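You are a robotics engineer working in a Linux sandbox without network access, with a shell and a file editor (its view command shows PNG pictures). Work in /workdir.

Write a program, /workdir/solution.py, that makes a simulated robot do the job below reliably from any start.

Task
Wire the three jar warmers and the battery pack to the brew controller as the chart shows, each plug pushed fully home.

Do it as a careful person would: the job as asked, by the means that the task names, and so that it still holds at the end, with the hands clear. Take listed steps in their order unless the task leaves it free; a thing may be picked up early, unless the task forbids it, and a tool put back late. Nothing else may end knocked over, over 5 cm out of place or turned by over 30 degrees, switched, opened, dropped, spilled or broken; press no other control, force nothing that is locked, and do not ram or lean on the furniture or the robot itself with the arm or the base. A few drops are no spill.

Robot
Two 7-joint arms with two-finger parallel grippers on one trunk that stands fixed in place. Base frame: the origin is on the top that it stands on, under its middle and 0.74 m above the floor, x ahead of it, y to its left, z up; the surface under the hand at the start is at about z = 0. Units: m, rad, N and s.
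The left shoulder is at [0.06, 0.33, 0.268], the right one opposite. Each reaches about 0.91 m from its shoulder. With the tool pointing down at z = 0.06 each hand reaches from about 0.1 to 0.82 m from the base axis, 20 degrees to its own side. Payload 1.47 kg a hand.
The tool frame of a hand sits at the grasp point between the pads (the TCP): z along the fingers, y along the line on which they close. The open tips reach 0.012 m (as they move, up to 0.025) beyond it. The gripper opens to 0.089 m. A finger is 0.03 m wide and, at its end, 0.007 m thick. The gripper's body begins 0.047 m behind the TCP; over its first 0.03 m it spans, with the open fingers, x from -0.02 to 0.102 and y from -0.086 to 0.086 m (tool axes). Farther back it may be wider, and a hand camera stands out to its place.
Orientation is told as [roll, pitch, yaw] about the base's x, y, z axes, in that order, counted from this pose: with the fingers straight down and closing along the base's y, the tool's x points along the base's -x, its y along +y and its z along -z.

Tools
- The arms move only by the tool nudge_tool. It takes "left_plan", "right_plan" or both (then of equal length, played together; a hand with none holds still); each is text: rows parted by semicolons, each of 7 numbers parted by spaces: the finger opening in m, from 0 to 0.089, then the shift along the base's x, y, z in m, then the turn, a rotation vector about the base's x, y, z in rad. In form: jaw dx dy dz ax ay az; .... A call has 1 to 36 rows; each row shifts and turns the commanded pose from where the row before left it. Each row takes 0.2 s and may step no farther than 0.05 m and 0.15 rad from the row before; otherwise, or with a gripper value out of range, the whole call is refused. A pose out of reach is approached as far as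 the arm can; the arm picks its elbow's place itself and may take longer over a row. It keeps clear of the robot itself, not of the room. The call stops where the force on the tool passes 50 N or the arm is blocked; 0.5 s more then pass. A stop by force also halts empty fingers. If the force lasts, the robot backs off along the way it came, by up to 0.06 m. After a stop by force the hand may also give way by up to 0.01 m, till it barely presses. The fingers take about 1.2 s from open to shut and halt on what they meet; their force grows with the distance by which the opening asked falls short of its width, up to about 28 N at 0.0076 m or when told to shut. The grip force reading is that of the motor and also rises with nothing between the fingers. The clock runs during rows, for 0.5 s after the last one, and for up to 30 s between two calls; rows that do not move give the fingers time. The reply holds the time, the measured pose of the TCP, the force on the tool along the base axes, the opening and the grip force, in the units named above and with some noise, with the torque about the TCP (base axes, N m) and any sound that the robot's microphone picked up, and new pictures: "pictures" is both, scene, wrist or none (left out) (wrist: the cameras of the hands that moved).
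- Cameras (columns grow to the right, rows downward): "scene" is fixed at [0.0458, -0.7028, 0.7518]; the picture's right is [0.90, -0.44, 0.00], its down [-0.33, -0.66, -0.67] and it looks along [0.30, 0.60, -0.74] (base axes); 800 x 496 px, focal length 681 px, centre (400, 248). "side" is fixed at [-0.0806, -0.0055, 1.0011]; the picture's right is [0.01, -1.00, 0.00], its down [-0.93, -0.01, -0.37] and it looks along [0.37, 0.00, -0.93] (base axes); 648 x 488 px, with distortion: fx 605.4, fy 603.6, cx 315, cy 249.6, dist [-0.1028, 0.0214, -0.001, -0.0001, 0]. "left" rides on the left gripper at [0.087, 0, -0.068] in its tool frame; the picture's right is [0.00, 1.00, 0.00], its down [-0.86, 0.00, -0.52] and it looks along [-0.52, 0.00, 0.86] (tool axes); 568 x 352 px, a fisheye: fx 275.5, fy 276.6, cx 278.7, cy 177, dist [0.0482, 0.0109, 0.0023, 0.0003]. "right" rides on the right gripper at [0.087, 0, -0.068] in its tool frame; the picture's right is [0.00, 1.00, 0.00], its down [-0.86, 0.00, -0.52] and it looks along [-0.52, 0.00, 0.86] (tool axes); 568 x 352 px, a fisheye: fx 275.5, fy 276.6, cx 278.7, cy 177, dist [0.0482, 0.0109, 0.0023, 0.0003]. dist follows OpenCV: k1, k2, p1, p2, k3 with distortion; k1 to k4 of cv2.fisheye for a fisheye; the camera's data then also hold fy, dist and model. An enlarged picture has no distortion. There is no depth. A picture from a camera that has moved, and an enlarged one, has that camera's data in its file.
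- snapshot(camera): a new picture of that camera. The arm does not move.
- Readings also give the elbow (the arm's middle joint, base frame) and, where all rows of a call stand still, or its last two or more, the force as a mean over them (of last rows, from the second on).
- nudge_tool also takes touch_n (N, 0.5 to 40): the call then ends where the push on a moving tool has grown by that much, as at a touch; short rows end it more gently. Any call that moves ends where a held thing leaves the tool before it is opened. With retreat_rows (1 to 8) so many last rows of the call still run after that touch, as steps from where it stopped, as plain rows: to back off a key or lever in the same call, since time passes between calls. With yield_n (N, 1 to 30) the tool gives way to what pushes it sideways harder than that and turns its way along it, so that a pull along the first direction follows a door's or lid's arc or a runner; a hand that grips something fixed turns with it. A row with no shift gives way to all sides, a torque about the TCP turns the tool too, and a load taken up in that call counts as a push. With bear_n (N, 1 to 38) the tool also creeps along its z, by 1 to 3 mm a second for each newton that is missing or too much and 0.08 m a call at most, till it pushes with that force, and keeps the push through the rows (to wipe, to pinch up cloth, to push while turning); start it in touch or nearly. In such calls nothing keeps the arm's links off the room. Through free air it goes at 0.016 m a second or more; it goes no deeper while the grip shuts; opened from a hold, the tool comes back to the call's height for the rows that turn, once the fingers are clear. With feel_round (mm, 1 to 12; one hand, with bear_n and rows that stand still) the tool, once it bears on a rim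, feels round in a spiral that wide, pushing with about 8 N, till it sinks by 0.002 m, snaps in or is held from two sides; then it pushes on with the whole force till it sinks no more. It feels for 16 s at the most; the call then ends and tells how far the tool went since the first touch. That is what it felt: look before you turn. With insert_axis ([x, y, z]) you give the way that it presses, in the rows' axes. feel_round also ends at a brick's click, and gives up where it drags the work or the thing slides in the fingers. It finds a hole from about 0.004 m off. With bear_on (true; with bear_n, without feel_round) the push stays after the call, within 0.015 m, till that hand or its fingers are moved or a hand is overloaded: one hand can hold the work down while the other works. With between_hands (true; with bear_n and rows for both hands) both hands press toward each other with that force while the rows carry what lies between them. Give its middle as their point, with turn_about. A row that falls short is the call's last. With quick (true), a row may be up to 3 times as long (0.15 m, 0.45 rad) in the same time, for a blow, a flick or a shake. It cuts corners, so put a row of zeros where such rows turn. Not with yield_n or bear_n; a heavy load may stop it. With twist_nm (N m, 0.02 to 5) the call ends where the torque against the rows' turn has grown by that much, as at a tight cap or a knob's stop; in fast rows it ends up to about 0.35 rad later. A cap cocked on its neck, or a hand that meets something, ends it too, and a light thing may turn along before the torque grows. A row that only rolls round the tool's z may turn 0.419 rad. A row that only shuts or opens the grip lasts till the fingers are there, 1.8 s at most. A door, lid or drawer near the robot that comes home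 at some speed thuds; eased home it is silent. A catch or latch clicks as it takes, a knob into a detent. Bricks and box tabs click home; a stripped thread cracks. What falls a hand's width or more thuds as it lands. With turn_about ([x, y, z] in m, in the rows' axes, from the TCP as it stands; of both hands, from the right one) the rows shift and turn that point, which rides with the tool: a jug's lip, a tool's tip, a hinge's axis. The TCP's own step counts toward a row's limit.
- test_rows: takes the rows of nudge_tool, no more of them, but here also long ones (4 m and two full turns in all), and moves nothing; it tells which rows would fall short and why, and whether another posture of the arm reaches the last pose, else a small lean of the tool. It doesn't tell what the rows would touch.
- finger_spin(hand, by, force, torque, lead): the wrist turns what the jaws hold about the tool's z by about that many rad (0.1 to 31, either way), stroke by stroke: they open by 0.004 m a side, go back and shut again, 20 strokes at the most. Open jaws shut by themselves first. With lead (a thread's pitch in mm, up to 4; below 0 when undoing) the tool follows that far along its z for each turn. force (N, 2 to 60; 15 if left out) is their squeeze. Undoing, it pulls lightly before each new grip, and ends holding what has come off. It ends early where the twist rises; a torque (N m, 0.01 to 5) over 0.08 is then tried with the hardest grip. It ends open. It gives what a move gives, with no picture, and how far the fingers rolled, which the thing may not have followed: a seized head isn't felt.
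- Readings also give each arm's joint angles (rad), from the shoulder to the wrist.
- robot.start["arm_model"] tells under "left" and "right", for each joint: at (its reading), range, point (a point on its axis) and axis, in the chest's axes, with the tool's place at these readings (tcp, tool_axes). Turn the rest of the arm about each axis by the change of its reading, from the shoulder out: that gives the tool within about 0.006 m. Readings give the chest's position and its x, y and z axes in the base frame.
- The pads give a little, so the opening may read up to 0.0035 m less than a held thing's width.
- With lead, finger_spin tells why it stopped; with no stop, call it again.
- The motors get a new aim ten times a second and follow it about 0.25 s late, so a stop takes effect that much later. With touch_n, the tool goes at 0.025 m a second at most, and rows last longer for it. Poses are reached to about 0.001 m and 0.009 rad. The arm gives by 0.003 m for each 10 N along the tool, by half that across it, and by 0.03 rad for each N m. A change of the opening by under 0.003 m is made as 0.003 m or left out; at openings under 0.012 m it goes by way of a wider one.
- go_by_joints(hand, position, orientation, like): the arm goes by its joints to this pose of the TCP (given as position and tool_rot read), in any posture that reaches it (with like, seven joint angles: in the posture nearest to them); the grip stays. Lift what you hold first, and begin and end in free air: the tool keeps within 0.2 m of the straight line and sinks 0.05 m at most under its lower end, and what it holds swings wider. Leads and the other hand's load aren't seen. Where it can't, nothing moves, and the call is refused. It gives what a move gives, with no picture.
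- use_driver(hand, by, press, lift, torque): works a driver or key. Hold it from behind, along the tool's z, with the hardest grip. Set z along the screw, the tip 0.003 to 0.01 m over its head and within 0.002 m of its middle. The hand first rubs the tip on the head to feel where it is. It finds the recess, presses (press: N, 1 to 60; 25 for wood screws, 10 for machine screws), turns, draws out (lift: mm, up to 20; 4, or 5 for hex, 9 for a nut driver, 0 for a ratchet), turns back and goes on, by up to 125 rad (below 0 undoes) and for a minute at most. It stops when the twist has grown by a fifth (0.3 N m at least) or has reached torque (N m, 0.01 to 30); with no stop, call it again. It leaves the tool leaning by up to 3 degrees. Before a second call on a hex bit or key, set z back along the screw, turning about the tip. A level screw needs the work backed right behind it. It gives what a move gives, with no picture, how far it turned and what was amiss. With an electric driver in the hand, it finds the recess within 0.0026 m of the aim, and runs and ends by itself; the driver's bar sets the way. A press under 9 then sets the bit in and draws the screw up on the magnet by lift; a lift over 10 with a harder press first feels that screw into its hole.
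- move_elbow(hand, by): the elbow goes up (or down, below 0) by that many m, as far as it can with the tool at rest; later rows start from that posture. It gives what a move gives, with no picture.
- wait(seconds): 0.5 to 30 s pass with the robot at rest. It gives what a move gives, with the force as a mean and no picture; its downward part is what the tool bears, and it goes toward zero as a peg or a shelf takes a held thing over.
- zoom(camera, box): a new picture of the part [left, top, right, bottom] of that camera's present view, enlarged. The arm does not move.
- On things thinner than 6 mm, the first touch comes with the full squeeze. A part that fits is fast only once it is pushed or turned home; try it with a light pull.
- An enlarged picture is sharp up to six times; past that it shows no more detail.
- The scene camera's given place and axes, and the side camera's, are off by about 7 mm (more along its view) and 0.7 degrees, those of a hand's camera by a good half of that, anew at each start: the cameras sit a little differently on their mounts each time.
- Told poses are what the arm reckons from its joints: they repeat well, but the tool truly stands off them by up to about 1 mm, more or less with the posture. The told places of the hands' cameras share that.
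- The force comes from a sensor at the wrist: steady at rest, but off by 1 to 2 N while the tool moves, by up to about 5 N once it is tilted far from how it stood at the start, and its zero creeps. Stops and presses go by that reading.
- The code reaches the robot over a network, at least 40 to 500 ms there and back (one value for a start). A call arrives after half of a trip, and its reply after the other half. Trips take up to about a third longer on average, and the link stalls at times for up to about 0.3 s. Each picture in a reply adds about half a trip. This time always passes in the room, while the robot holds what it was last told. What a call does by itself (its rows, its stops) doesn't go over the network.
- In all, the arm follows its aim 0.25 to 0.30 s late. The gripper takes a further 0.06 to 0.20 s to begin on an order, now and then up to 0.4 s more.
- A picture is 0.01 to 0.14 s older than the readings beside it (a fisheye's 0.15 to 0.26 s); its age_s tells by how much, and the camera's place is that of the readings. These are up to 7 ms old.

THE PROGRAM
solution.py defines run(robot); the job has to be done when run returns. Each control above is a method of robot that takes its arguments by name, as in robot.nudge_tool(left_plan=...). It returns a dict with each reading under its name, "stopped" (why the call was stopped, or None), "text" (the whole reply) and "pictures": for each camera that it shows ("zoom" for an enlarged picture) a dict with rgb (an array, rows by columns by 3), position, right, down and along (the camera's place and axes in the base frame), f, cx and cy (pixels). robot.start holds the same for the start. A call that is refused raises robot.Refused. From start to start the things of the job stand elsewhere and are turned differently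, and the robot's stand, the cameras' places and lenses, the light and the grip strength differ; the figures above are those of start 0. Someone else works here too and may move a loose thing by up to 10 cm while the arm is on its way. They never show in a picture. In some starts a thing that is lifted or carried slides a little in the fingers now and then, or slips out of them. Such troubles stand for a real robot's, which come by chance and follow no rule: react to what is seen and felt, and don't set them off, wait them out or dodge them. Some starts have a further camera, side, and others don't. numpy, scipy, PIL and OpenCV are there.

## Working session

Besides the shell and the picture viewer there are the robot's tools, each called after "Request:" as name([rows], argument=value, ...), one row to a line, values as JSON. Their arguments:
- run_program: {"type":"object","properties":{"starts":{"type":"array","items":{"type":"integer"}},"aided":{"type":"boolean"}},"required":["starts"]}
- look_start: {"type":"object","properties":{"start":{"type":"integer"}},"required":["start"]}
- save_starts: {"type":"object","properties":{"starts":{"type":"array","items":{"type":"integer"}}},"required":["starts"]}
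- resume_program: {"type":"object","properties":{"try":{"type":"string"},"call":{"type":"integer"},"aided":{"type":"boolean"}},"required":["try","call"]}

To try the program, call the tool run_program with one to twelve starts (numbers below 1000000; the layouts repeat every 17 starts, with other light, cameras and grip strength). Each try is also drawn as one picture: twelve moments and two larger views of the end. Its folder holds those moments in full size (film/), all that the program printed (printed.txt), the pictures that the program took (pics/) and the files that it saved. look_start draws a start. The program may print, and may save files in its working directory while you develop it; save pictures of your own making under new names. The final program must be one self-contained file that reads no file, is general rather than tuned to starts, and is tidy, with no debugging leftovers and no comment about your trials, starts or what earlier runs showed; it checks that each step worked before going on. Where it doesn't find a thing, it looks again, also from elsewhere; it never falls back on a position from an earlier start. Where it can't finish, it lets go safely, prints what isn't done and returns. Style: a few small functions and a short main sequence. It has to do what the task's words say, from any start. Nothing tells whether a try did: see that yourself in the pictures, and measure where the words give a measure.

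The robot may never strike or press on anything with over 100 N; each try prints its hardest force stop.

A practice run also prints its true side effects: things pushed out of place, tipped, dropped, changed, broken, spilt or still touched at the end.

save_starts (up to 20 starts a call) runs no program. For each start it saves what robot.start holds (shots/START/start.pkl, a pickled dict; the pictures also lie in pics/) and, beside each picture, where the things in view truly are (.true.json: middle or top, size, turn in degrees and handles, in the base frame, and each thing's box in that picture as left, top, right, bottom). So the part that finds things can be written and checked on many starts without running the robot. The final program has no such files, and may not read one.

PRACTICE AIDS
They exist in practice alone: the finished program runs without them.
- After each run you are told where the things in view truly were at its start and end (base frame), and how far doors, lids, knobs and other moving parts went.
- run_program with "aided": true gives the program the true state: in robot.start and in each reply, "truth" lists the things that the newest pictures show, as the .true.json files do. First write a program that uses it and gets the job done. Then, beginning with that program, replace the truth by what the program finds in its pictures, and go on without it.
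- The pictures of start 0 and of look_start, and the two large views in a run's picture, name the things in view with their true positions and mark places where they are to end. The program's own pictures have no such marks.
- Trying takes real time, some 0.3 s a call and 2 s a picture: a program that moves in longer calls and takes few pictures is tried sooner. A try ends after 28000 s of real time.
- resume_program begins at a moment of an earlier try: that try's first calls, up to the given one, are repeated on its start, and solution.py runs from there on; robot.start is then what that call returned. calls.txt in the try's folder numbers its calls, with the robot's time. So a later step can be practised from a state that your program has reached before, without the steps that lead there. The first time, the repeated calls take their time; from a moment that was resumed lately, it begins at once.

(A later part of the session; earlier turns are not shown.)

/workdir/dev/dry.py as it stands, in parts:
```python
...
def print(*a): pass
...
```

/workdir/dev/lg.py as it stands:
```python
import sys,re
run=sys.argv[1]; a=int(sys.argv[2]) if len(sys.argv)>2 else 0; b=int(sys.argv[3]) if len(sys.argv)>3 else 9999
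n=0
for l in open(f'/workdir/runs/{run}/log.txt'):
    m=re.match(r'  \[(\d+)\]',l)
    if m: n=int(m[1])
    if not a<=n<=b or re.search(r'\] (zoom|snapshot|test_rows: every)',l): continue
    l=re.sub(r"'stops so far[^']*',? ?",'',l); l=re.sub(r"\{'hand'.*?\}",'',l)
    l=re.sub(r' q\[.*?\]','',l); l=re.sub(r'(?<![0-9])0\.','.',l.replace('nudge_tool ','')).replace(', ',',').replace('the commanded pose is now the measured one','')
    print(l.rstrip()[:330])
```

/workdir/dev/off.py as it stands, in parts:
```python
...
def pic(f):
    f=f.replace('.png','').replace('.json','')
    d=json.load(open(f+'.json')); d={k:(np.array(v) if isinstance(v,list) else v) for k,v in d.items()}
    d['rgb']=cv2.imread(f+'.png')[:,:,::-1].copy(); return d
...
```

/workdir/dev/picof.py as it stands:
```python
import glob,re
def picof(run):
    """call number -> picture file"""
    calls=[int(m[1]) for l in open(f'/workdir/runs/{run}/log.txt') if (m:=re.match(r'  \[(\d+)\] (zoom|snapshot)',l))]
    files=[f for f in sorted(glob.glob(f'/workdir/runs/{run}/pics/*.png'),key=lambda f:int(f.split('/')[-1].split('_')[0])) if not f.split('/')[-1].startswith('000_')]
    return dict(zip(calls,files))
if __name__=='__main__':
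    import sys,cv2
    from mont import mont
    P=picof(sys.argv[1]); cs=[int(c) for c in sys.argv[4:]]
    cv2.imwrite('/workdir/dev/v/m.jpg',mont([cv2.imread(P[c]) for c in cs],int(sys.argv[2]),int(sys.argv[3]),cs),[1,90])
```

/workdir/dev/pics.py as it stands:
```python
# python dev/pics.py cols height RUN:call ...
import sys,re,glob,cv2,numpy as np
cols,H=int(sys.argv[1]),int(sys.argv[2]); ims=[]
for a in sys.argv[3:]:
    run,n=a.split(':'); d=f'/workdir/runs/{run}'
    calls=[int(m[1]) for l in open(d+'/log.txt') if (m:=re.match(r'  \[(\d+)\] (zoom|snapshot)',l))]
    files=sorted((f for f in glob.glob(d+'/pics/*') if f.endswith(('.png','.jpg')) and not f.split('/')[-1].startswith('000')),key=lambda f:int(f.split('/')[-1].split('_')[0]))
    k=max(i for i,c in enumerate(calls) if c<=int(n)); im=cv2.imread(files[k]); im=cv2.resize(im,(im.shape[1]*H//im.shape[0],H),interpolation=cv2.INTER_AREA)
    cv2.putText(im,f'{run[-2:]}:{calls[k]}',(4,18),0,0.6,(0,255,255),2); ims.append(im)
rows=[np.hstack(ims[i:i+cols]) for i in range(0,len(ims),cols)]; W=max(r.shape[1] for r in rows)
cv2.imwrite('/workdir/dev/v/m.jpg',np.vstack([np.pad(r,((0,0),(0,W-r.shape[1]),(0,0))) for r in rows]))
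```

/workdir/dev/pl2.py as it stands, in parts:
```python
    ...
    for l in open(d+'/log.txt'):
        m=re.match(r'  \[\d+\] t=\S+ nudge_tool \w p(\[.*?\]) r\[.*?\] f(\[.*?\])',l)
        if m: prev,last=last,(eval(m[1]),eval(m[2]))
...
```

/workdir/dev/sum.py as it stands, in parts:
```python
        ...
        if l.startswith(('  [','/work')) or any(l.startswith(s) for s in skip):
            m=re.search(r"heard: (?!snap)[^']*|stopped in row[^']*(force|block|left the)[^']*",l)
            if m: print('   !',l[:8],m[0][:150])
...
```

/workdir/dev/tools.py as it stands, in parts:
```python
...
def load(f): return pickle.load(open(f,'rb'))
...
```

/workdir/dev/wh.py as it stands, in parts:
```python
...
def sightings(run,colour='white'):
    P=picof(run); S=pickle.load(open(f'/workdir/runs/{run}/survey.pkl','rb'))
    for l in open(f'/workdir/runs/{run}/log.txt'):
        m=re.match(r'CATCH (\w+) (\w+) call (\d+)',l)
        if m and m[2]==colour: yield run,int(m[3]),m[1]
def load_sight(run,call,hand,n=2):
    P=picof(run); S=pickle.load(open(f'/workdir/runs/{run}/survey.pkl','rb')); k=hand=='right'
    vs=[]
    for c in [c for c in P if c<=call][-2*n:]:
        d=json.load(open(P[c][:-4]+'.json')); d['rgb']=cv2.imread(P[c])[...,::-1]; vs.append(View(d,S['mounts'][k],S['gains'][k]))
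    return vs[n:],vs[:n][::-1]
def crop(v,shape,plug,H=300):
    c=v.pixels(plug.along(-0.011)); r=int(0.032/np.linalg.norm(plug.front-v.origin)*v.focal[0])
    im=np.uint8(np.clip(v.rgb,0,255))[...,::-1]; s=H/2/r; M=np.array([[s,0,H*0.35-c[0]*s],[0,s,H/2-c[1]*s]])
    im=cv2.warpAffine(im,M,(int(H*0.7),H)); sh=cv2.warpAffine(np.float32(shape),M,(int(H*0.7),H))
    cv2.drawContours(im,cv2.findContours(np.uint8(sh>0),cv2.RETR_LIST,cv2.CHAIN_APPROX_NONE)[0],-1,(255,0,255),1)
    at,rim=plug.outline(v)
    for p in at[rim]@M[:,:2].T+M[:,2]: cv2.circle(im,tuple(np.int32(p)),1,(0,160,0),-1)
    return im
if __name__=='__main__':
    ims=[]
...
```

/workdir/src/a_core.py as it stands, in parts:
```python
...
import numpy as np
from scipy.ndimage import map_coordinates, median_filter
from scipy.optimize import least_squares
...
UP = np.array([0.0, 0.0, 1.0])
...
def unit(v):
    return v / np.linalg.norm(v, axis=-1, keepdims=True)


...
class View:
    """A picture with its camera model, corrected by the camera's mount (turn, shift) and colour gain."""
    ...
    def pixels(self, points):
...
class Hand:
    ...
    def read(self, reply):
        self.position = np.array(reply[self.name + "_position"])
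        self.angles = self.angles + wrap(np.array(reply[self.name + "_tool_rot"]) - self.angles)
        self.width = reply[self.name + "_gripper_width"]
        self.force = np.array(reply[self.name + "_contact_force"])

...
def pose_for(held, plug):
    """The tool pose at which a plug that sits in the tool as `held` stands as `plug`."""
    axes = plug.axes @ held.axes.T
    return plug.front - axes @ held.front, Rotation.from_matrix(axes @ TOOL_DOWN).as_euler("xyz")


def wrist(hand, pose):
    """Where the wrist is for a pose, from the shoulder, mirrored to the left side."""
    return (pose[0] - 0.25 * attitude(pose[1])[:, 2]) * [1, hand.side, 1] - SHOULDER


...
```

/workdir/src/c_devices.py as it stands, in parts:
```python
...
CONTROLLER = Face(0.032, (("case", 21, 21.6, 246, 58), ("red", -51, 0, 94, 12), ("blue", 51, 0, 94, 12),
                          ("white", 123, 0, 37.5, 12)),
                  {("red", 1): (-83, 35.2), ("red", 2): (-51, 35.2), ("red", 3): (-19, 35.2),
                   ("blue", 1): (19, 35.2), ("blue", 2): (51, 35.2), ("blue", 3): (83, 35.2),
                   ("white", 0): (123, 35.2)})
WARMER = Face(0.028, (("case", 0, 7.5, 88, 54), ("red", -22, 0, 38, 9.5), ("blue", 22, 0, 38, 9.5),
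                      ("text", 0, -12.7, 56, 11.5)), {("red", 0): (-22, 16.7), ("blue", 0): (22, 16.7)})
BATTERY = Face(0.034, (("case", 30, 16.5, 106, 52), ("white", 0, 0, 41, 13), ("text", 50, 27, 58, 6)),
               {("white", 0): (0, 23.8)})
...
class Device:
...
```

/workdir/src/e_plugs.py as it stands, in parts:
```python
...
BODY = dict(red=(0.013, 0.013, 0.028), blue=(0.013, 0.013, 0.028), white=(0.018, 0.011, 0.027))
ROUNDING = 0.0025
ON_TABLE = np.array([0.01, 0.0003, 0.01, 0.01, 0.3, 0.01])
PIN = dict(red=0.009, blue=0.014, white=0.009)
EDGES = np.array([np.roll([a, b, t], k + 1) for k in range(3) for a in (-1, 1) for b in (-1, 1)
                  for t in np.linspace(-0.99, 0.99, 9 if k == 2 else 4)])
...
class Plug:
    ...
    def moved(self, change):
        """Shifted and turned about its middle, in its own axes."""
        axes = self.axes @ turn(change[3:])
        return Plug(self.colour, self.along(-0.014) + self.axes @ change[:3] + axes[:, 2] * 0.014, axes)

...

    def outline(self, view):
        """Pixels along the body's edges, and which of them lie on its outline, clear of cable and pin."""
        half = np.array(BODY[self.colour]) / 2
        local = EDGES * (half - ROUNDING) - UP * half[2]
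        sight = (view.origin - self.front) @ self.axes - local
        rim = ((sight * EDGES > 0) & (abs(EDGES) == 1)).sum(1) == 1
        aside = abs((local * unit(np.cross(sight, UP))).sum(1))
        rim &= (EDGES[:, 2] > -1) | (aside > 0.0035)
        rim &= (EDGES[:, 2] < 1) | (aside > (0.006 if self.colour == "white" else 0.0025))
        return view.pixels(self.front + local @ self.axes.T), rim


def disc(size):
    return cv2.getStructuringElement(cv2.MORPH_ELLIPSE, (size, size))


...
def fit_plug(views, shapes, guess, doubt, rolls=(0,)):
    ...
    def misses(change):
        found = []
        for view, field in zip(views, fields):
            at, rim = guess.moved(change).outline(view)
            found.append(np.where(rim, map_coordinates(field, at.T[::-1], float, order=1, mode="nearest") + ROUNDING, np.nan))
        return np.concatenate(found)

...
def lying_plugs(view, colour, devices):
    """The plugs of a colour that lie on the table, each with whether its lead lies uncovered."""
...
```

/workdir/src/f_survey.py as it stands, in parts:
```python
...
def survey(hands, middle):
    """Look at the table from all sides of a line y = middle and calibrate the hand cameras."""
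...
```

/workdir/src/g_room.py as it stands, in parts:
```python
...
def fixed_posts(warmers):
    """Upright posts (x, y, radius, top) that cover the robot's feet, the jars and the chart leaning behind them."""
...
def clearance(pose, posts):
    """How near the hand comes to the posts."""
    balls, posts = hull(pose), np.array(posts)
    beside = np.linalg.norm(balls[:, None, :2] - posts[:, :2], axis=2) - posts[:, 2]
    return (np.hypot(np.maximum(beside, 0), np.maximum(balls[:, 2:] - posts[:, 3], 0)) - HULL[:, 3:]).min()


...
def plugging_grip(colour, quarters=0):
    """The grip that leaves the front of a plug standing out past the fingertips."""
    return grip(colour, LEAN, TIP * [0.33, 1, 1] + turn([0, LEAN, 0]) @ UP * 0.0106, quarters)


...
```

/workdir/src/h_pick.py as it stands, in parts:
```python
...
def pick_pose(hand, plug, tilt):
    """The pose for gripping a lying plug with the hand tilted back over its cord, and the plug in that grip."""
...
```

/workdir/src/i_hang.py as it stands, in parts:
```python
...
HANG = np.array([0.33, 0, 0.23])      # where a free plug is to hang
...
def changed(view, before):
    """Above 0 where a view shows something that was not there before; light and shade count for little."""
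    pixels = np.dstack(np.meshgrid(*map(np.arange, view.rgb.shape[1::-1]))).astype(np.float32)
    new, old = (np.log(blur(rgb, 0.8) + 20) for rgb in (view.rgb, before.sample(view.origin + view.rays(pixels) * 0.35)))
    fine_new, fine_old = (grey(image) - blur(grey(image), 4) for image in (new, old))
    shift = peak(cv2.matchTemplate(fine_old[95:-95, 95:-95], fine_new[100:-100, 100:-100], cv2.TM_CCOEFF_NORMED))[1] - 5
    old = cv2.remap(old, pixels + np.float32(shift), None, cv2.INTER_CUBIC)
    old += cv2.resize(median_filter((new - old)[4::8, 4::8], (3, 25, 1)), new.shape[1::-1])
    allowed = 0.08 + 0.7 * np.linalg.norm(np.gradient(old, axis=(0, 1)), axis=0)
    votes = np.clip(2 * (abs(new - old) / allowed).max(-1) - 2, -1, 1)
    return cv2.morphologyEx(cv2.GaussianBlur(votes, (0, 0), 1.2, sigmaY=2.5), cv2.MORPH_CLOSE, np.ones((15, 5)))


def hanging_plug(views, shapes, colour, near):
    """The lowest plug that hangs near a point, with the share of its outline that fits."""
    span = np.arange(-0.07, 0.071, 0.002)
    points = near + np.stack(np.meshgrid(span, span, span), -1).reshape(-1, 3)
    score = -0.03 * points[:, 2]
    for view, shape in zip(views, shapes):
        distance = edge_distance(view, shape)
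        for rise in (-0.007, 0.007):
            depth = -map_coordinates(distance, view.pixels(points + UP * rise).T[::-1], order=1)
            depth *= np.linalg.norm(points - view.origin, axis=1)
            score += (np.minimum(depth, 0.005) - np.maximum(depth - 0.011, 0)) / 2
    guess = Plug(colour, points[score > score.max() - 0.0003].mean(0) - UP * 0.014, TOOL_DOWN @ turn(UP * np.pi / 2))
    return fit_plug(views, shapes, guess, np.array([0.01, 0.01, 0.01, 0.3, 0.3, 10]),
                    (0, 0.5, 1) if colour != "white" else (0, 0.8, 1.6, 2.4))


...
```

View /workdir/dev/v/m.jpg

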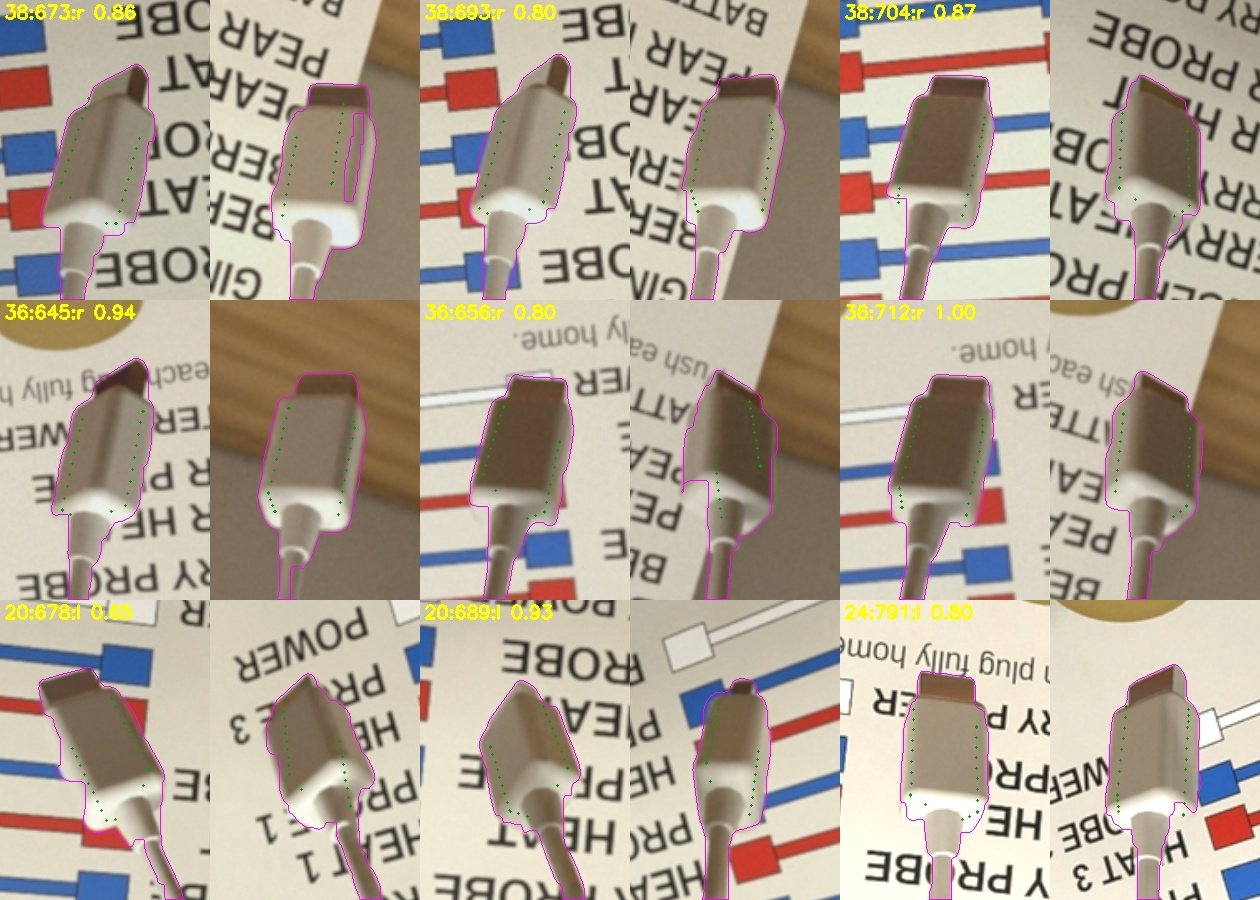

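```bash
cd /workdir && cp -r src old/src_ctx6 && python - <<'E'
p='src/e_plugs.py'; s=open(p).read()
old=s[s.index("    def outline(self, view):"):s.index("def disc(size)")]
new='''    def outline(self, view, with_blade):
        """Pixels of points that lie a little inside the plug's outline, how far inside, and which of them count."""
        found = []
        for size, middle, inset in ((BODY[self.colour], -0.5, ROUNDING), (BLADE, 0.5, 0.001))[:1 + with_blade]:
            local = EDGES * (np.array(size) / 2 - inset) + UP * size[2] * middle
            sight = (view.origin - self.front) @ self.axes - local
            rim = ((sight * EDGES > 0) & (abs(EDGES) == 1)).sum(1) == 1
            aside = abs((local * unit(np.cross(sight, UP))).sum(1))
            if size is BLADE:
                rim &= EDGES[:, 2] > 0.7
            else:
                rim &= (EDGES[:, 2] > -1) | (aside > 0.0035)
                rim &= (EDGES[:, 2] < 1) | (aside > (0.006 if self.colour == "white" else 0.0025))
            found.append((view.pixels(self.front + local @ self.axes.T), np.where(rim, inset, np.nan)))
        return [np.concatenate(part) for part in zip(*found)]


'''
s=s.replace(old,new)
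s=s.replace("ROUNDING = 0.0025\n","BLADE = (0.012, 0.0045, 0.009)\nROUNDING = 0.0025\n")
s=s.replace("""            at, rim = guess.moved(change).outline(view)
            found.append(np.where(rim, map_coordinates(field, at.T[::-1], float, order=1, mode="nearest") + ROUNDING, np.nan))
""","""            at, inset = guess.moved(change).outline(view, guess.colour == "white" and len(views) > 1)
            found.append(map_coordinates(field, at.T[::-1], float, order=1, mode="nearest") + inset)
""")
open(p,'w').write(s)
p='src/i_hang.py'; s=open(p).read()
s=s.replace("(0, 0.8, 1.6, 2.4))","np.arange(8) * np.pi / 8)")
s=s.replace("""    return cv2.morphologyEx(cv2.GaussianBlur(votes, (0, 0), 1.2, sigmaY=2.5), cv2.MORPH_CLOSE, np.ones((15, 5)))
""","""    votes = cv2.morphologyEx(cv2.GaussianBlur(votes, (0, 0), 1.2, sigmaY=2.5), cv2.MORPH_CLOSE, np.ones((15, 5)))
    return np.where(binary_fill_holes(votes > 0), abs(votes), votes)
""")
open(p,'w').write(s)
p='src/a_core.py'; s=open(p).read()
s=s.replace("import map_coordinates, median_filter","import binary_fill_holes, map_coordinates, median_filter"); open(p,'w').write(s)
p='dev/wh.py'; s=open(p).read()
s=s.replace("at,rim=plug.outline(v)","at,rim=plug.outline(v,plug.colour=='white'); rim=np.isfinite(rim)"); open(p,'w').write(s)
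E
cat > dev/wh2.py <<'E'
from wh import *
import time
from multiprocessing import Pool
def one(a):
    run,call,hand=a; views,backs=load_sight(run,call,hand); t=time.time()
    shapes=list(map(changed,views,backs)); plug,fit=hanging_plug(views,shapes,'white',HANG+UP*0.014)
    side=1 if hand=='left' else -1
    yaw=min((pose_for(plugging_grip('white',q),plug)[1][2] for q in (0,2)),key=lambda y:abs(y-0.35*side))
    im=np.hstack([crop(v,sh,plug,200) for v,sh in zip(views,shapes)]); cv2.putText(im,f'{run[-2:]}:{call}{hand[0]} {fit:.2f} {yaw:.2f}',(4,14),0,0.5,(0,255,255),2)
    return run,call,hand,fit,yaw,time.time()-t,im
if __name__=='__main__':
    A=[a for r in sorted(glob.glob('/workdir/runs/024*')) for a in sightings(r.split('/')[-1])]
    R=Pool(2).map(one,A); pickle.dump(R,open('/tmp/wh.pkl','wb'))
    last=None
    for r in R:
        if r[0]!=last: print('\n'+r[0][-2:],end=': '); last=r[0]
        print(f'{r[1]}{r[2][0]} {r[3]:.2f} {r[4]:.2f};'.replace('0.','.'),end=' ')
    print('\ntime',np.mean([r[5] for r in R]))
E
cd dev && OMP_NUM_THREADS=1 python wh2.py
```

```text
t0: 588l .90 .12; 611r .91 .56; 
18: 581l .89 .11; 604r .95 .38; 
20: 579l .87 .10; 602r .86 .69; 613r .89 -.48; 678l .73 .71; 689l .89 1.66; 706l .75 .70; 717l .91 1.67; 734l .80 .71; 745l .93 1.68; 786l .73 1.65; 797l .92 .88; 820r .94 -1.17; 
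22: 574l .86 .09; 597r .90 .53; 
23: 593l .89 .14; 616r .93 .54; 
24: 791l .81 .15; 802l .91 1.31; 825r .97 .66; 836r .82 -.47; 926r .33 -1.24; 946r .66 .73; 992r .13 -.97; 1009r .35 -1.48; 1026r .38 -1.59; 1046r .08 -1.80; 1094r .23 -1.75; 
26: 524l .87 .14; 547r .87 .44; 558r .87 -.69; 575r .92 .44; 586r .83 -.64; 603r .81 .50; 
28: 852l .83 -.06; 875r .92 .67; 886r .95 -.40; 940l .75 .71; 951l 1.00 1.78; 968l .77 .72; 979l 1.00 1.79; 996l .77 .72; 1007l 1.00 1.80; 1048l .70 1.69; 1059l .86 1.03; 1082r .92 -1.43; 1093r .88 .19; 
31: 192l .94 1.32; 215r .92 .26; 
36: 622l .91 .05; 645r .96 .60; 656r .86 -.40; 673r .99 .60; 684r .88 -.39; 701r .96 .61; 712r 1.00 -.35; 792l .76 .70; 855l .87 .01; 878r .91 -1.23; 889r .99 .51; 935r .89 -1.14; 958l .85 1.74; 981l .91 1.74; 992l .95 -.75; 1009l .86 1.76; 1020l .97 -.76; 1037l .85 1.75; 1048l .97 -.73; 1089l .89 1.58; 1100l .93 -1.26; 1117l .85 1.57; 1128l .90 -1.30; 1145l .91 1.60; 1156l .93 -1.28; 1173l .88 1.56; 1184l .99 -1.31; 1263l .99 .11; 
38: 650l .84 .11; 673r .96 .54; 693r .92 .68; 704r .86 -.50; 
time 1.2763764574414207
```

```bash
cd /workdir && for s in 20 24 26 36 18 22 31 38; do python dev/pl.py 024_start$s " w None" | sed 's/ None//g'; done
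```

```text
== 24_start20
626 l w T6.7 6.6/5 6.6/11 6.6/15 6.5/18 6.7/25 6.6/28 6.5/33 6.5/38 5.5/39 -3.3/25 -3.3/29 -3.4/37 T-1.1 F(-.1,1.0,-3.1) -3.1/5 -3.1/12 -3.2/16 -3.2/18 -3.2/25 -3.3/28 -3.3/34 -3.2/38 -3.3/41 -3.3/47 T-.4 F(.6,-.0,-3.1)x FAIL
837 l w T5.6 5.5/6 3.9/9 3.0/10 1.9/15 -1.7/10s -2.2/14s -2.3/20s OK
856 r w T2.7 2.4/6 .9/11 -.5/16 -3.6/16s -3.7/23s OK
== 24_start24
849 l w T6.3 6.3/3 6.2/11 5.9/14 4.6/15 3.3/17 3.2/21 -.6/18s OK
868 r w T7.3 7.3/8 7.2/20 7.1/27 6.9/35 3.6/34 2.8/40 .2/39 -3.8/34 -3.9/46 T-1.9 F(-7.6,-.0,-3.8)x T-3.7 F(-5.1,1.6,-3.5)x FAIL
== 24_start26
616 l w T7.7 F(-2.9,1.4,2.1) 2.1/5 2.0/12 1.9/15 1.7/19 -1.5/17s OK
634 r w T5.6 5.5/8 5.4/19 5.4/27 5.0/34 3.5/39 .8/40 -1.2/39 -4.9/41 -4.9/4 T-3.2 F(-6.9,.1,-4.6)x T-2.0 F(1.6,6.4,-4.4)x FAIL
== 24_start36
725 l w T6.0 5.9/4 5.9/8 5.9/12 5.9/17 5.8/19 5.8/23 5.5/27 5.5/29 5.5/32 5.3/37 4.7/38 2.1/37 T2.1 F(6.8,.8,-.5) -.5/5 -.5/10 -.6/13 -.7/16 -.8/21 -.7/23 -.8/26 -.9/30 -1.0/34 -1.1/36 -4.4/34 -4.4/40 T-1.5 F(6.6,2.2,-4.1) -4.1/4 -4.2/10 -4.2/13 -4.2/17 -4.2/20 -4.3/23 -4.3/28 -4.2/30 -4.2/35 -4.2/37 -4.3/41 -4.3/45 FAIL
799 l w T7.2 7.1/4 7.1/9 7.0/12 7.0/15 6.9/18 6.9/21 6.8/26 6.7/28 6.2/30 4.9/31 4.8/35 1.0/31 FAIL
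== 24_start18
617 l w T4.3 4.6/4 3.9/9 2.8/11 2.5/15 1.3/17 1.2/19 -2.7/17s OK
636 r w T7.4 7.0/7 5.9/13 4.9/15 2.1/13 -.1/14s -.2/23s OK
== 24_start22
610 l w T8.5 F(3.4,.2,4.7)x T8.4 F(3.6,1.0,4.2) 4.1/5 4.1/11 4.0/14 3.9/17 2.0/19 -1.1/16s OK
633 r w T9.4 F(.5,1.8,7.8)x T11.1 F(-.3,1.7,7.8) 7.8/7 7.7/15 6.9/21 4.5/20 3.0/24s OK
== 24_start31
228 l w T7.6 F(.0,-2.1,2.6) 2.5/5 2.5/10 2.4/13 2.3/15 -.6/14s -1.6/18s OK
248 r w T8.2 F(1.4,-2.6,6.0)x T7.9 F(2.0,-2.6,5.8)x T9.7 F(3.8,-3.2,4.7) 4.6/8 4.4/18 2.2/17 .7/22s OK
== 24_start38
717 l w T7.6 F(-4.3,.4,.4) .4/6 .3/12 .3/17 .1/20 -2.0/22s OK
735 r w T7.9 F(-1.1,.5,.4) .3/8 -1.7/11s -1.8/21s OK
```

```bash
cd /workdir && for s in 20 23 24 26 28 31; do echo == $s; grep -E "passed its l|blocked" runs/024_start$s/log.txt | grep "^  \[" | sed -E "s/ q\[[^]]*\]//g; s/nudge_tool //; s/, /,/g; s/([^0-9])0\./\1./g; s/stopped in row//; s/'stops so far[^']*'//" | cut -c1-260; done; cat > dev/t15.py <<'E'
from wh import *
for run,cs in (('024_start26',range(412,430)),('024_start31',range(530,549))):
    P=picof(run); S=pickle.load(open(f'/workdir/runs/{run}/survey.pkl','rb'))
    ds=[Device(f,*d) for f,d in zip((CONTROLLER,BATTERY,WARMER,WARMER,WARMER),S['devices'])]; posts=fixed_posts(ds[2:])
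    for c in [c for c in P if c in cs and 'zoom' in P[c]]:
        d=pic(P[c]); k=int(d['position'][1]<ds[0].origin[1]); v=View(d,S['mounts'][k],S['gains'][k])
        class H: side=1-2*k
        print(run,c,k,v.origin.round(2))
        for p,u in lying_plugs(v,'blue',ds):
            print('   ',p.front.round(3),p.axes[:,2].round(2),u,[(t,clearance(pick_pose(H,p,t)[0],posts).round(3).item(),np.linalg.norm(wrist(H,pick_pose(H,p,t)[0])).round(2).item()) for t in (0.45,0.05,-0.35)])
E
cd dev; python t15.py
```

```text
== 20
  [827] t=2106.8 L p[.2867,.0825,.4414] r[-.061,.176,-.019] f[1.0,-12.9,7.5] w.0168/27.7 R p[.2738,-.0936,.4021] r[-.197,.216,.085] f[-1.1,8.2,-3.3] w.0172/28.0  [' 13 (right hand): the force on the tool passed its limit at 52 N (the readings are from after th
== 23
  [530] t=1074.9 L p[.3464,.1379,.0608] r[.002,-.848,.11] f[.9,1.1,-.5] w.0129/27.9  [' 2 (left hand): the force on the tool passed its limit at 56 N (the readings are from after the stop); the commanded pose is now the measured one']
== 24
  [288] t=641.8 R p[.2069,-.0524,.061] r[.023,-.749,.166] f[.3,.4,2.1] w.0127/27.9  [' 2 (right hand): the force on the tool passed its limit at 88 N (the readings are from after the stop); the commanded pose is now the measured one']
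  [351] t=828.3 L p[.2996,-.0717,.057] r[-.023,-.757,.024] f[-.7,-1.1,1.3] w.0127/27.8  [' 2 (left hand): the force on the tool passed its limit at 65 N (the readings are from after the stop); the commanded pose is now the measured one']
  [656] t=1537.9 L p[.2999,-.028,.0565] r[-.01,-.749,.019] f[-.3,-.2,1.0] w.0132/28.0  ['heard: snap',' 2 (left hand): the force on the tool passed its limit at 81 N (the readings are from after the stop); the commanded pose is now the measured one']
== 26
  [97] t=213.7 L p[.2893,.0885,.0567] r[.04,-.847,-.012] f[.1,.9,-.4] w.0133/28.1  [' 2 (left hand): the force on the tool passed its limit at 70 N (the readings are from after the stop); the commanded pose is now the measured one']
  [645] t=1371.5 R p[.2219,-.2883,.0625] r[.002,-.751,-3.134] f[-.5,-1.1,2.8] w.0168/27.4  [' 2 (right hand): the force on the tool passed its limit at 54 N (the readings are from after the stop); the commanded pose is now the measured one']
== 28
  [622] t=1280.2 L p[.3952,-.1958,.0579] r[-.047,-.817,.082] f[-1.7,1.0,1.6] w.0127/28.2  [' 2 (left hand): the force on the tool passed its limit at 59 N (the readings are from after the stop); the commanded pose is now the measured one']
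== 31
  [95] t=250.5 R p[.2979,-.1241,.0612] r[-.005,-.841,-.171] f[.2,.6,1.0] w.0131/27.4  [' 2 (right hand): the force on the tool passed its limit at 50 N (the readings are from after the stop); the commanded pose is now the measured one']
  [129] t=339.4 R p[.2967,-.1246,.0605] r[.009,-.839,-.182] f[4.0,1.3,6.4] w.0129/28.4  [' 2 (right hand): the force on the tool passed its limit at 63 N (the readings are from after the stop); the commanded pose is now the measured one']
  [416] t=1048.0 L p[.3025,-.1733,.0654] r[.028,-.747,-.011] f[.2,-1.2,.7] w.0131/28.1 {'bear_n': 15,'feel_round': 4,'insert_axis': [0,0,-1]} ['the left tool went since the first touch: [-.0006,-.0011,-.0048]'," 5 (left hand): the arm was blocked (arm near the
  [706] t=1700.8 L p[.2873,.0842,.4435] r[-.049,.204,.016] f[1.3,-6.3,3.0] w.0131/28.2 R p[.2737,-.0878,.3956] r[-.185,.185,.107] f[-1.8,6.1,-3.4] w.0129/27.6  [' 12 (left hand): the force on the tool passed its limit at 55 N (the readings are from after the s
  [744] t=1795.3 R p[.2047,-.0782,.0624] r[.028,-.77,-.024] f[-.3,-.1,.0] w.0131/27.8  ['heard: snap',' 2 (right hand): the force on the tool passed its limit at 63 N (the readings are from after the stop); the commanded pose is now the measured one']
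024_start26 415 1 [ 0.1  -0.09  0.06]
024_start26 423 0 [0.31 0.23 0.45]
    [0.473 0.161 0.006] [ 0.25 -0.97 -0.  ] False [(0.45, -0.013, 0.38), (0.05, -0.03, 0.43), (-0.35, -0.03, 0.49)]
    [0.435 0.152 0.006] [ 0.27 -0.96 -0.  ] False [(0.45, -0.001, 0.34), (0.05, -0.013, 0.4), (-0.35, -0.014, 0.47)]
024_start26 424 1 [ 0.31 -0.33  0.45]
024_start26 426 0 [0.2  0.15 0.4 ]
    [0.473 0.161 0.006] [ 0.23 -0.97 -0.  ] False [(0.45, -0.013, 0.39), (0.05, -0.03, 0.43), (-0.35, -0.03, 0.49)]
    [0.434 0.152 0.006] [ 0.23 -0.97 -0.  ] False [(0.45, -0.001, 0.35), (0.05, -0.014, 0.4), (-0.35, -0.014, 0.46)]
024_start26 427 1 [ 0.2  -0.26  0.4 ]
024_start26 429 0 [0.45 0.25 0.4 ]
    [0.473 0.159 0.007] [ 0.23 -0.97  0.  ] True [(0.45, -0.014, 0.39), (0.05, -0.03, 0.43), (-0.35, -0.03, 0.49)]
    [0.434 0.151 0.006] [ 0.2  -0.98 -0.  ] True [(0.45, -0.002, 0.35), (0.05, -0.014, 0.4), (-0.35, -0.014, 0.46)]
024_start31 534 0 [ 0.11 -0.09  0.05]
024_start31 542 0 [0.31 0.13 0.44]
024_start31 543 1 [ 0.31 -0.42  0.44]
    [ 0.473 -0.37   0.006] [-0.23  0.97 -0.  ] False [(0.45, -0.012, 0.47), (0.05, -0.03, 0.42), (-0.35, -0.03, 0.4)]
    [ 0.434 -0.379  0.006] [-0.24  0.97 -0.  ] False [(0.45, -0.0, 0.44), (0.05, -0.014, 0.39), (-0.35, -0.014, 0.36)]
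024_start31 545 0 [0.2  0.05 0.39]
024_start31 546 1 [ 0.2  -0.34  0.39]
024_start31 548 0 [0.45 0.15 0.39]
```

```bash
cd /workdir && python dev/lg.py 024_start26 653 673 | cut -c1-230; python dev/lg.py 024_start36 886 895 | cut -c1-200;  python dev/lg.py 024_start36 958 965 | cut -c1-250
```

```text
  [653] t=1421.0 R p[.224,-.2815,.063] r[.01,-.73,3.105] f[.4,-6.8,10.0] w.0168/27.7 {'bear_n': 15,'feel_round': 12,'insert_axis': [0,0,-1]} ['the right tool went since the first touch: [.0017,.0069,.0001]']
  felt [ .0016  .0064 -.0044] [-.2 -6.  10.7] False
  [654] t=1422.6 R p[.2233,-.2795,.0742] r[.002,-.728,3.114] f[.7,-.8,-.5] w.0168/27.7 {'touch_n': 30}
TROUBLE a plug would not go home 654
  [656] t=1424.3 L p[.3296,.4003,.3603] r[-.002,-.001,1.567] f[.1,-1.7,-.5] w.06/.0
  [657] t=1426.6 L p[.3293,.4002,.4202] r[-.002,-.001,1.567] f[.4,-1.6,-.5] w.06/.1
  [658] t=1429.4 L p[.31,.4004,.42] r[-.002,-.001,1.567] f[.5,-1.5,-.4] w.06/.0
  [659] t=1430.7 L p[.3299,.4,.36] r[.0,-.001,1.567] f[.1,-2.0,-.3] w.06/.1
  [660] t=1434.7 go_by_joints L p[.3299,.3998,.3598] r[.003,.0,1.572] f[.4,-1.6,-.4] w.06/.1
  [661] t=1436.2 R p[.2236,-.2793,.075] r[.002,-.728,3.114] f[1.0,-1.2,-.5] w.0229/.0
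  [662] t=1438.1 R p[.2237,-.2796,.125] r[.002,-.726,3.114] f[.5,-1.1,-.4] w.0229/.1
  [663] t=1440.9 R p[.2037,-.2798,.2598] r[.002,-.726,3.114] f[.7,-1.0,-.5] w.0229/.1
  [664] t=1447.2 R p[.3295,-.3997,.3595] r[.0,-.005,-1.571] f[.6,-1.0,-.4] w.0229/.1
  [665] t=1448.4 go_by_joints R p[.33,-.3997,.3594] r[-.002,-.005,-1.571] f[.3,-.9,-.6] w.0229/.1
  [666] t=1455.1 L p[.2038,-.1503,.284] r[-.049,-.799,.042] f[.5,-1.0,-.5] w.0281/.1
  [667] t=1457.9 L p[.2042,-.1511,.1141] r[-.044,-.799,.044] f[.5,-.9,-.6] w.0281/.2
  [668] t=1460.5 L p[.2041,-.1517,.0643] r[-.045,-.799,.044] f[.2,-2.0,.7] w.0281/.3 {'touch_n': 10}
  [669] t=1461.8 L p[.2036,-.1509,.0657] r[-.04,-.801,.051] f[-.2,1.4,3.8] w.0171/27.9
  [670] t=1465.0 L p[.2043,-.151,.1024] r[-.056,-.798,.049] f[.1,-1.3,-.9] w.0171/28.0  ['heard: pop']
  [671] t=1467.3 L p[.2077,-.1483,.1128] r[-.057,-.772,.105] f[.2,-1.3,-1.2] w.0171/28.0  ['left hand out of reach,approached as far as the arm can: row 8 (row 8: the arm would meet the other arm; short by .005 m and .035 rad)']
  [672] t=1468.1 L p[.2077,-.1482,.1126] r[-.056,-.772,.105] f[.1,-1.1,-1.1] w.0171/27.8  ['left hand out of reach,approached as far as the arm can: row 1 (row 1: the arm would meet the other arm; short by .011 m and .052 rad)']
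TROUBLE the left hand fell short of its goal (None) 672
TROUBLE2 the lead has to be taken up anew 673
  [886] t=2119.1 R p[.2586,.0151,.3429] r[-.007,-.424,-.194] f[-.1,-.2,.8] w.0888/.0
  [888] t=2123.1 R p[.2694,-.0413,.3419] r[.0,-.417,.595] f[-.1,.0,.4] w.0888/.1
CATCH right white call 889 fit .98 front [ .3591 -.0029  .2415] way [ .0591  .4042 -.9128] truth None
ANGLES [ .4561 -1.0441  .4923]
  [890] t=2127.5 R p[.3138,-.0439,.267] r[.459,-1.044,.488] f[.3,.0,.8] w.0451/.0
  [891] t=2129.5 R p[.3485,-.0247,.2665] r[.457,-1.044,.49] f[.4,-.2,.7] w.0451/.1
  [892] t=2131.4 R p[.3487,-.0247,.2668] r[.457,-1.044,.496] f[.2,.1,.7] w.0168/27.5
GRIP caught right white call 893 width .0168 truth None
TROUBLE2 row 6 steps farther than a row can; nothing moved 894
CATCH left white call 958 fit .93 front [ .3698 -.0025  .271 ] way [ .3597  .2922 -.8861] truth None
ANGLES [-.5813 -1.0603  1.7644]
  [959] t=2304.2 R p[.3305,.0388,.6382] r[.0,1.051,-1.572] f[.5,.1,-.1] w.0173/28.0
  [960] t=2305.2 L p[.2693,.0408,.342] r[.005,-.413,-.602] f[-.1,-.4,1.0] w.0888/.1
  [962] t=2309.1 L p[.2587,-.0142,.3421] r[.002,-.422,.203] f[.1,-.4,1.4] w.0888/.0
  [964] t=2311.9 R p[.3294,.038,.5833] r[.0,1.051,-1.574] f[.2,.2,.0] w.0168/27.9  ['right hand out of reach,approached as far as the arm can: row 7 (row 7: the arm would meet the other arm; short by .006 m and .0 rad)']
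TROUBLE the right hand fell short of its goal (None) 964
```

View /workdir/runs/024_start20/film.png

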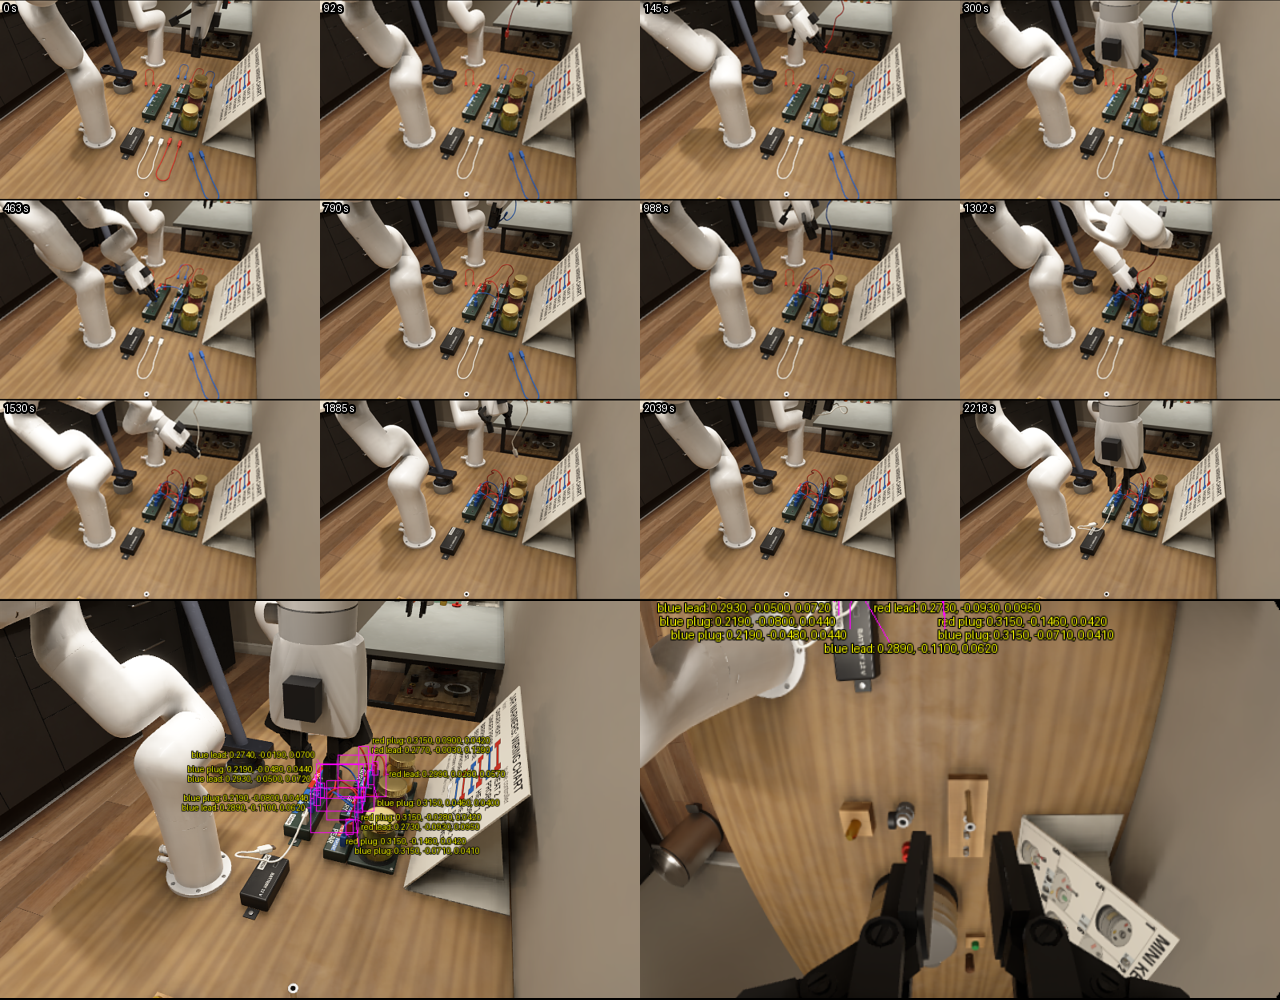

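```bash
cd /workdir && grep -E "^(WIRE|TROUBLE|GRIP|ANGLES)" runs/024_start31/log.txt | sed -n '/red lead 2/,$p' | cut -c1-110 | head -16; python dev/lg.py 024_start31 671 708 | grep -v "^[A-Z]" | sed -E 's/ f\[[^]]*\]//g; s/ t=[0-9.]*//; s/(\.[0-9]{2})[0-9]+/\1/g' | cut -c1-130 | tail -22;  python dev/pics.py 3 300 024_start20:804 024_start20:825 024_start20:828 024_start31:672 024_start31:704 024_start31:707
```

```text
WIRE red lead 2 [('left', 0, 0), ('right', 0, 0)] picker left call 575
ANGLES [-0.0727 -0.7484  0.154 ]
GRIP caught right red call 590 width 0.0131 truth ([-0.4, -0.1, 0.7], (7.0, 4)) 
ANGLES [-0.2995 -0.8419 -0.0996]
GRIP caught left red call 613 width 0.0131 truth ([-0.4, 0.4, 0.8], (72.0, 13)) 
GRIP hover left red call 616 width 0.0131 truth ([-0.5, -0.1, 0.3], (90.0, 3)) ('front-socket', [-0.3, -0.3, 2
GRIP pressed left red call 626 width 0.0129 truth ([0.2, -0.1, 0.2], (90.0, 2)) ('front-socket', [1.1, -0.1, -
GRIP hover right red call 634 width 0.0131 truth ([-0.8, 0.1, 0.2], (0.0, 4)) ('front-socket', [0.3, -0.6, 24.
TROUBLE a plug would not go home 671
ANGLES [-0.3751 -0.9155  0.5818]
GRIP caught right red call 703 width 0.0129 truth ([0.5, 0.6, -0.1], (-74.0, 17)) 
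TROUBLE the right hand fell short of its goal (stopped in row 12 (left hand): the force on the tool passed its
GRIP hover left red call 716 width 0.0131 truth ([-1.2, 0.6, -0.7], (91.0, 0)) ('front-socket', [-0.7, 0.0, 25
GRIP pressed left red call 725 width 0.0129 truth ([-1.5, 0.0, -0.7], (91.0, 3)) ('front-socket', [2.2, -0.3, 
GRIP hover right red call 733 width 0.0131 truth ([2.1, -0.4, -1.7], (-90.0, 0)) ('front-socket', [-0.8, -0.1,
GRIP pressed right red call 745 width 0.0131 truth ([1.6, -0.1, 4.6], (-91.0, 3)) ('front-socket', [-0.6, -0.2
  [681] R p[.32,-.39,.36] r[.0,-.00,-1.56] w.01/.0
  [682] go_by_joints R p[.33,-.4,.36] r[-.00,-.00,-1.56] w.01/.0
  [683] L p[.30,-.00,.28] r[.00,-.73,.00] w.02/.1
  [684] L p[.30,-.01,.10] r[.00,-.74,.00] w.02/.0
  [685] L p[.30,-.00,.06] r[.00,-.74,.0] w.02/.6 {'touch_n': 10}
  [686] L p[.30,-.00,.06] r[.00,-.74,.0] w.01/28.0
  [687] L p[.30,-.00,.09] r[.00,-.74,.0] w.01/27.8  ['heard: pop']
  [688] L p[.32,-.03,.63] r[-.00,1.05,1.56] w.01/27.7
  [689] L p[.32,-.03,.63] r[-.00,1.05,1.56] w.01/27.7
  [690] R p[.26,-.04,.34] r[.00,-.41,.59] w.08/.2
  [692] R p[.25,.01,.34] r[-.00,-.42,-.20] w.08/.1
  [694] L p[.32,-.03,.56] r[-.00,1.05,1.56] w.01/27.3
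  [695] L p[.33,-.03,.56] r[-.00,1.05,1.56] w.01/28.2
  [696] R p[.25,.01,.34] r[-.00,-.42,-.20] w.08/.2
  [698] R p[.26,-.04,.34] r[-.00,-.42,.60] w.08/.1
  [700] R p[.29,-.07,.28] r[-.37,-.91,.58] w.04/.0
  [701] R p[.32,-.05,.27] r[-.36,-.92,.56] w.04/.0
  [702] R p[.32,-.05,.27] r[-.36,-.92,.57] w.01/27.8
  [704] L p[.33,-.04,.56] r[-.00,1.04,1.56] w.01/28.0 R p[.31,.00,.28] r[-.00,-.73,.00] w.01/28.0
  [705] L p[.29,.04,.51] r[.00,.63,.79] w.01/27.8 R p[.29,-.07,.32] r[-.00,-.26,.00] w.01/27.9
  [706] L p[.28,.08,.44] r[-.04,.20,.01] w.01/28.2 R p[.27,-.08,.39] r[-.18,.18,.10] w.01/27.6  ['stopped in row 12 (left hand): t
  [708] L p[.33,-.03,.56] r[.01,1.04,1.58] w.01/28.2 R p[.31,-.00,.28] r[.03,-.73,-.01] w.01/27.6
```

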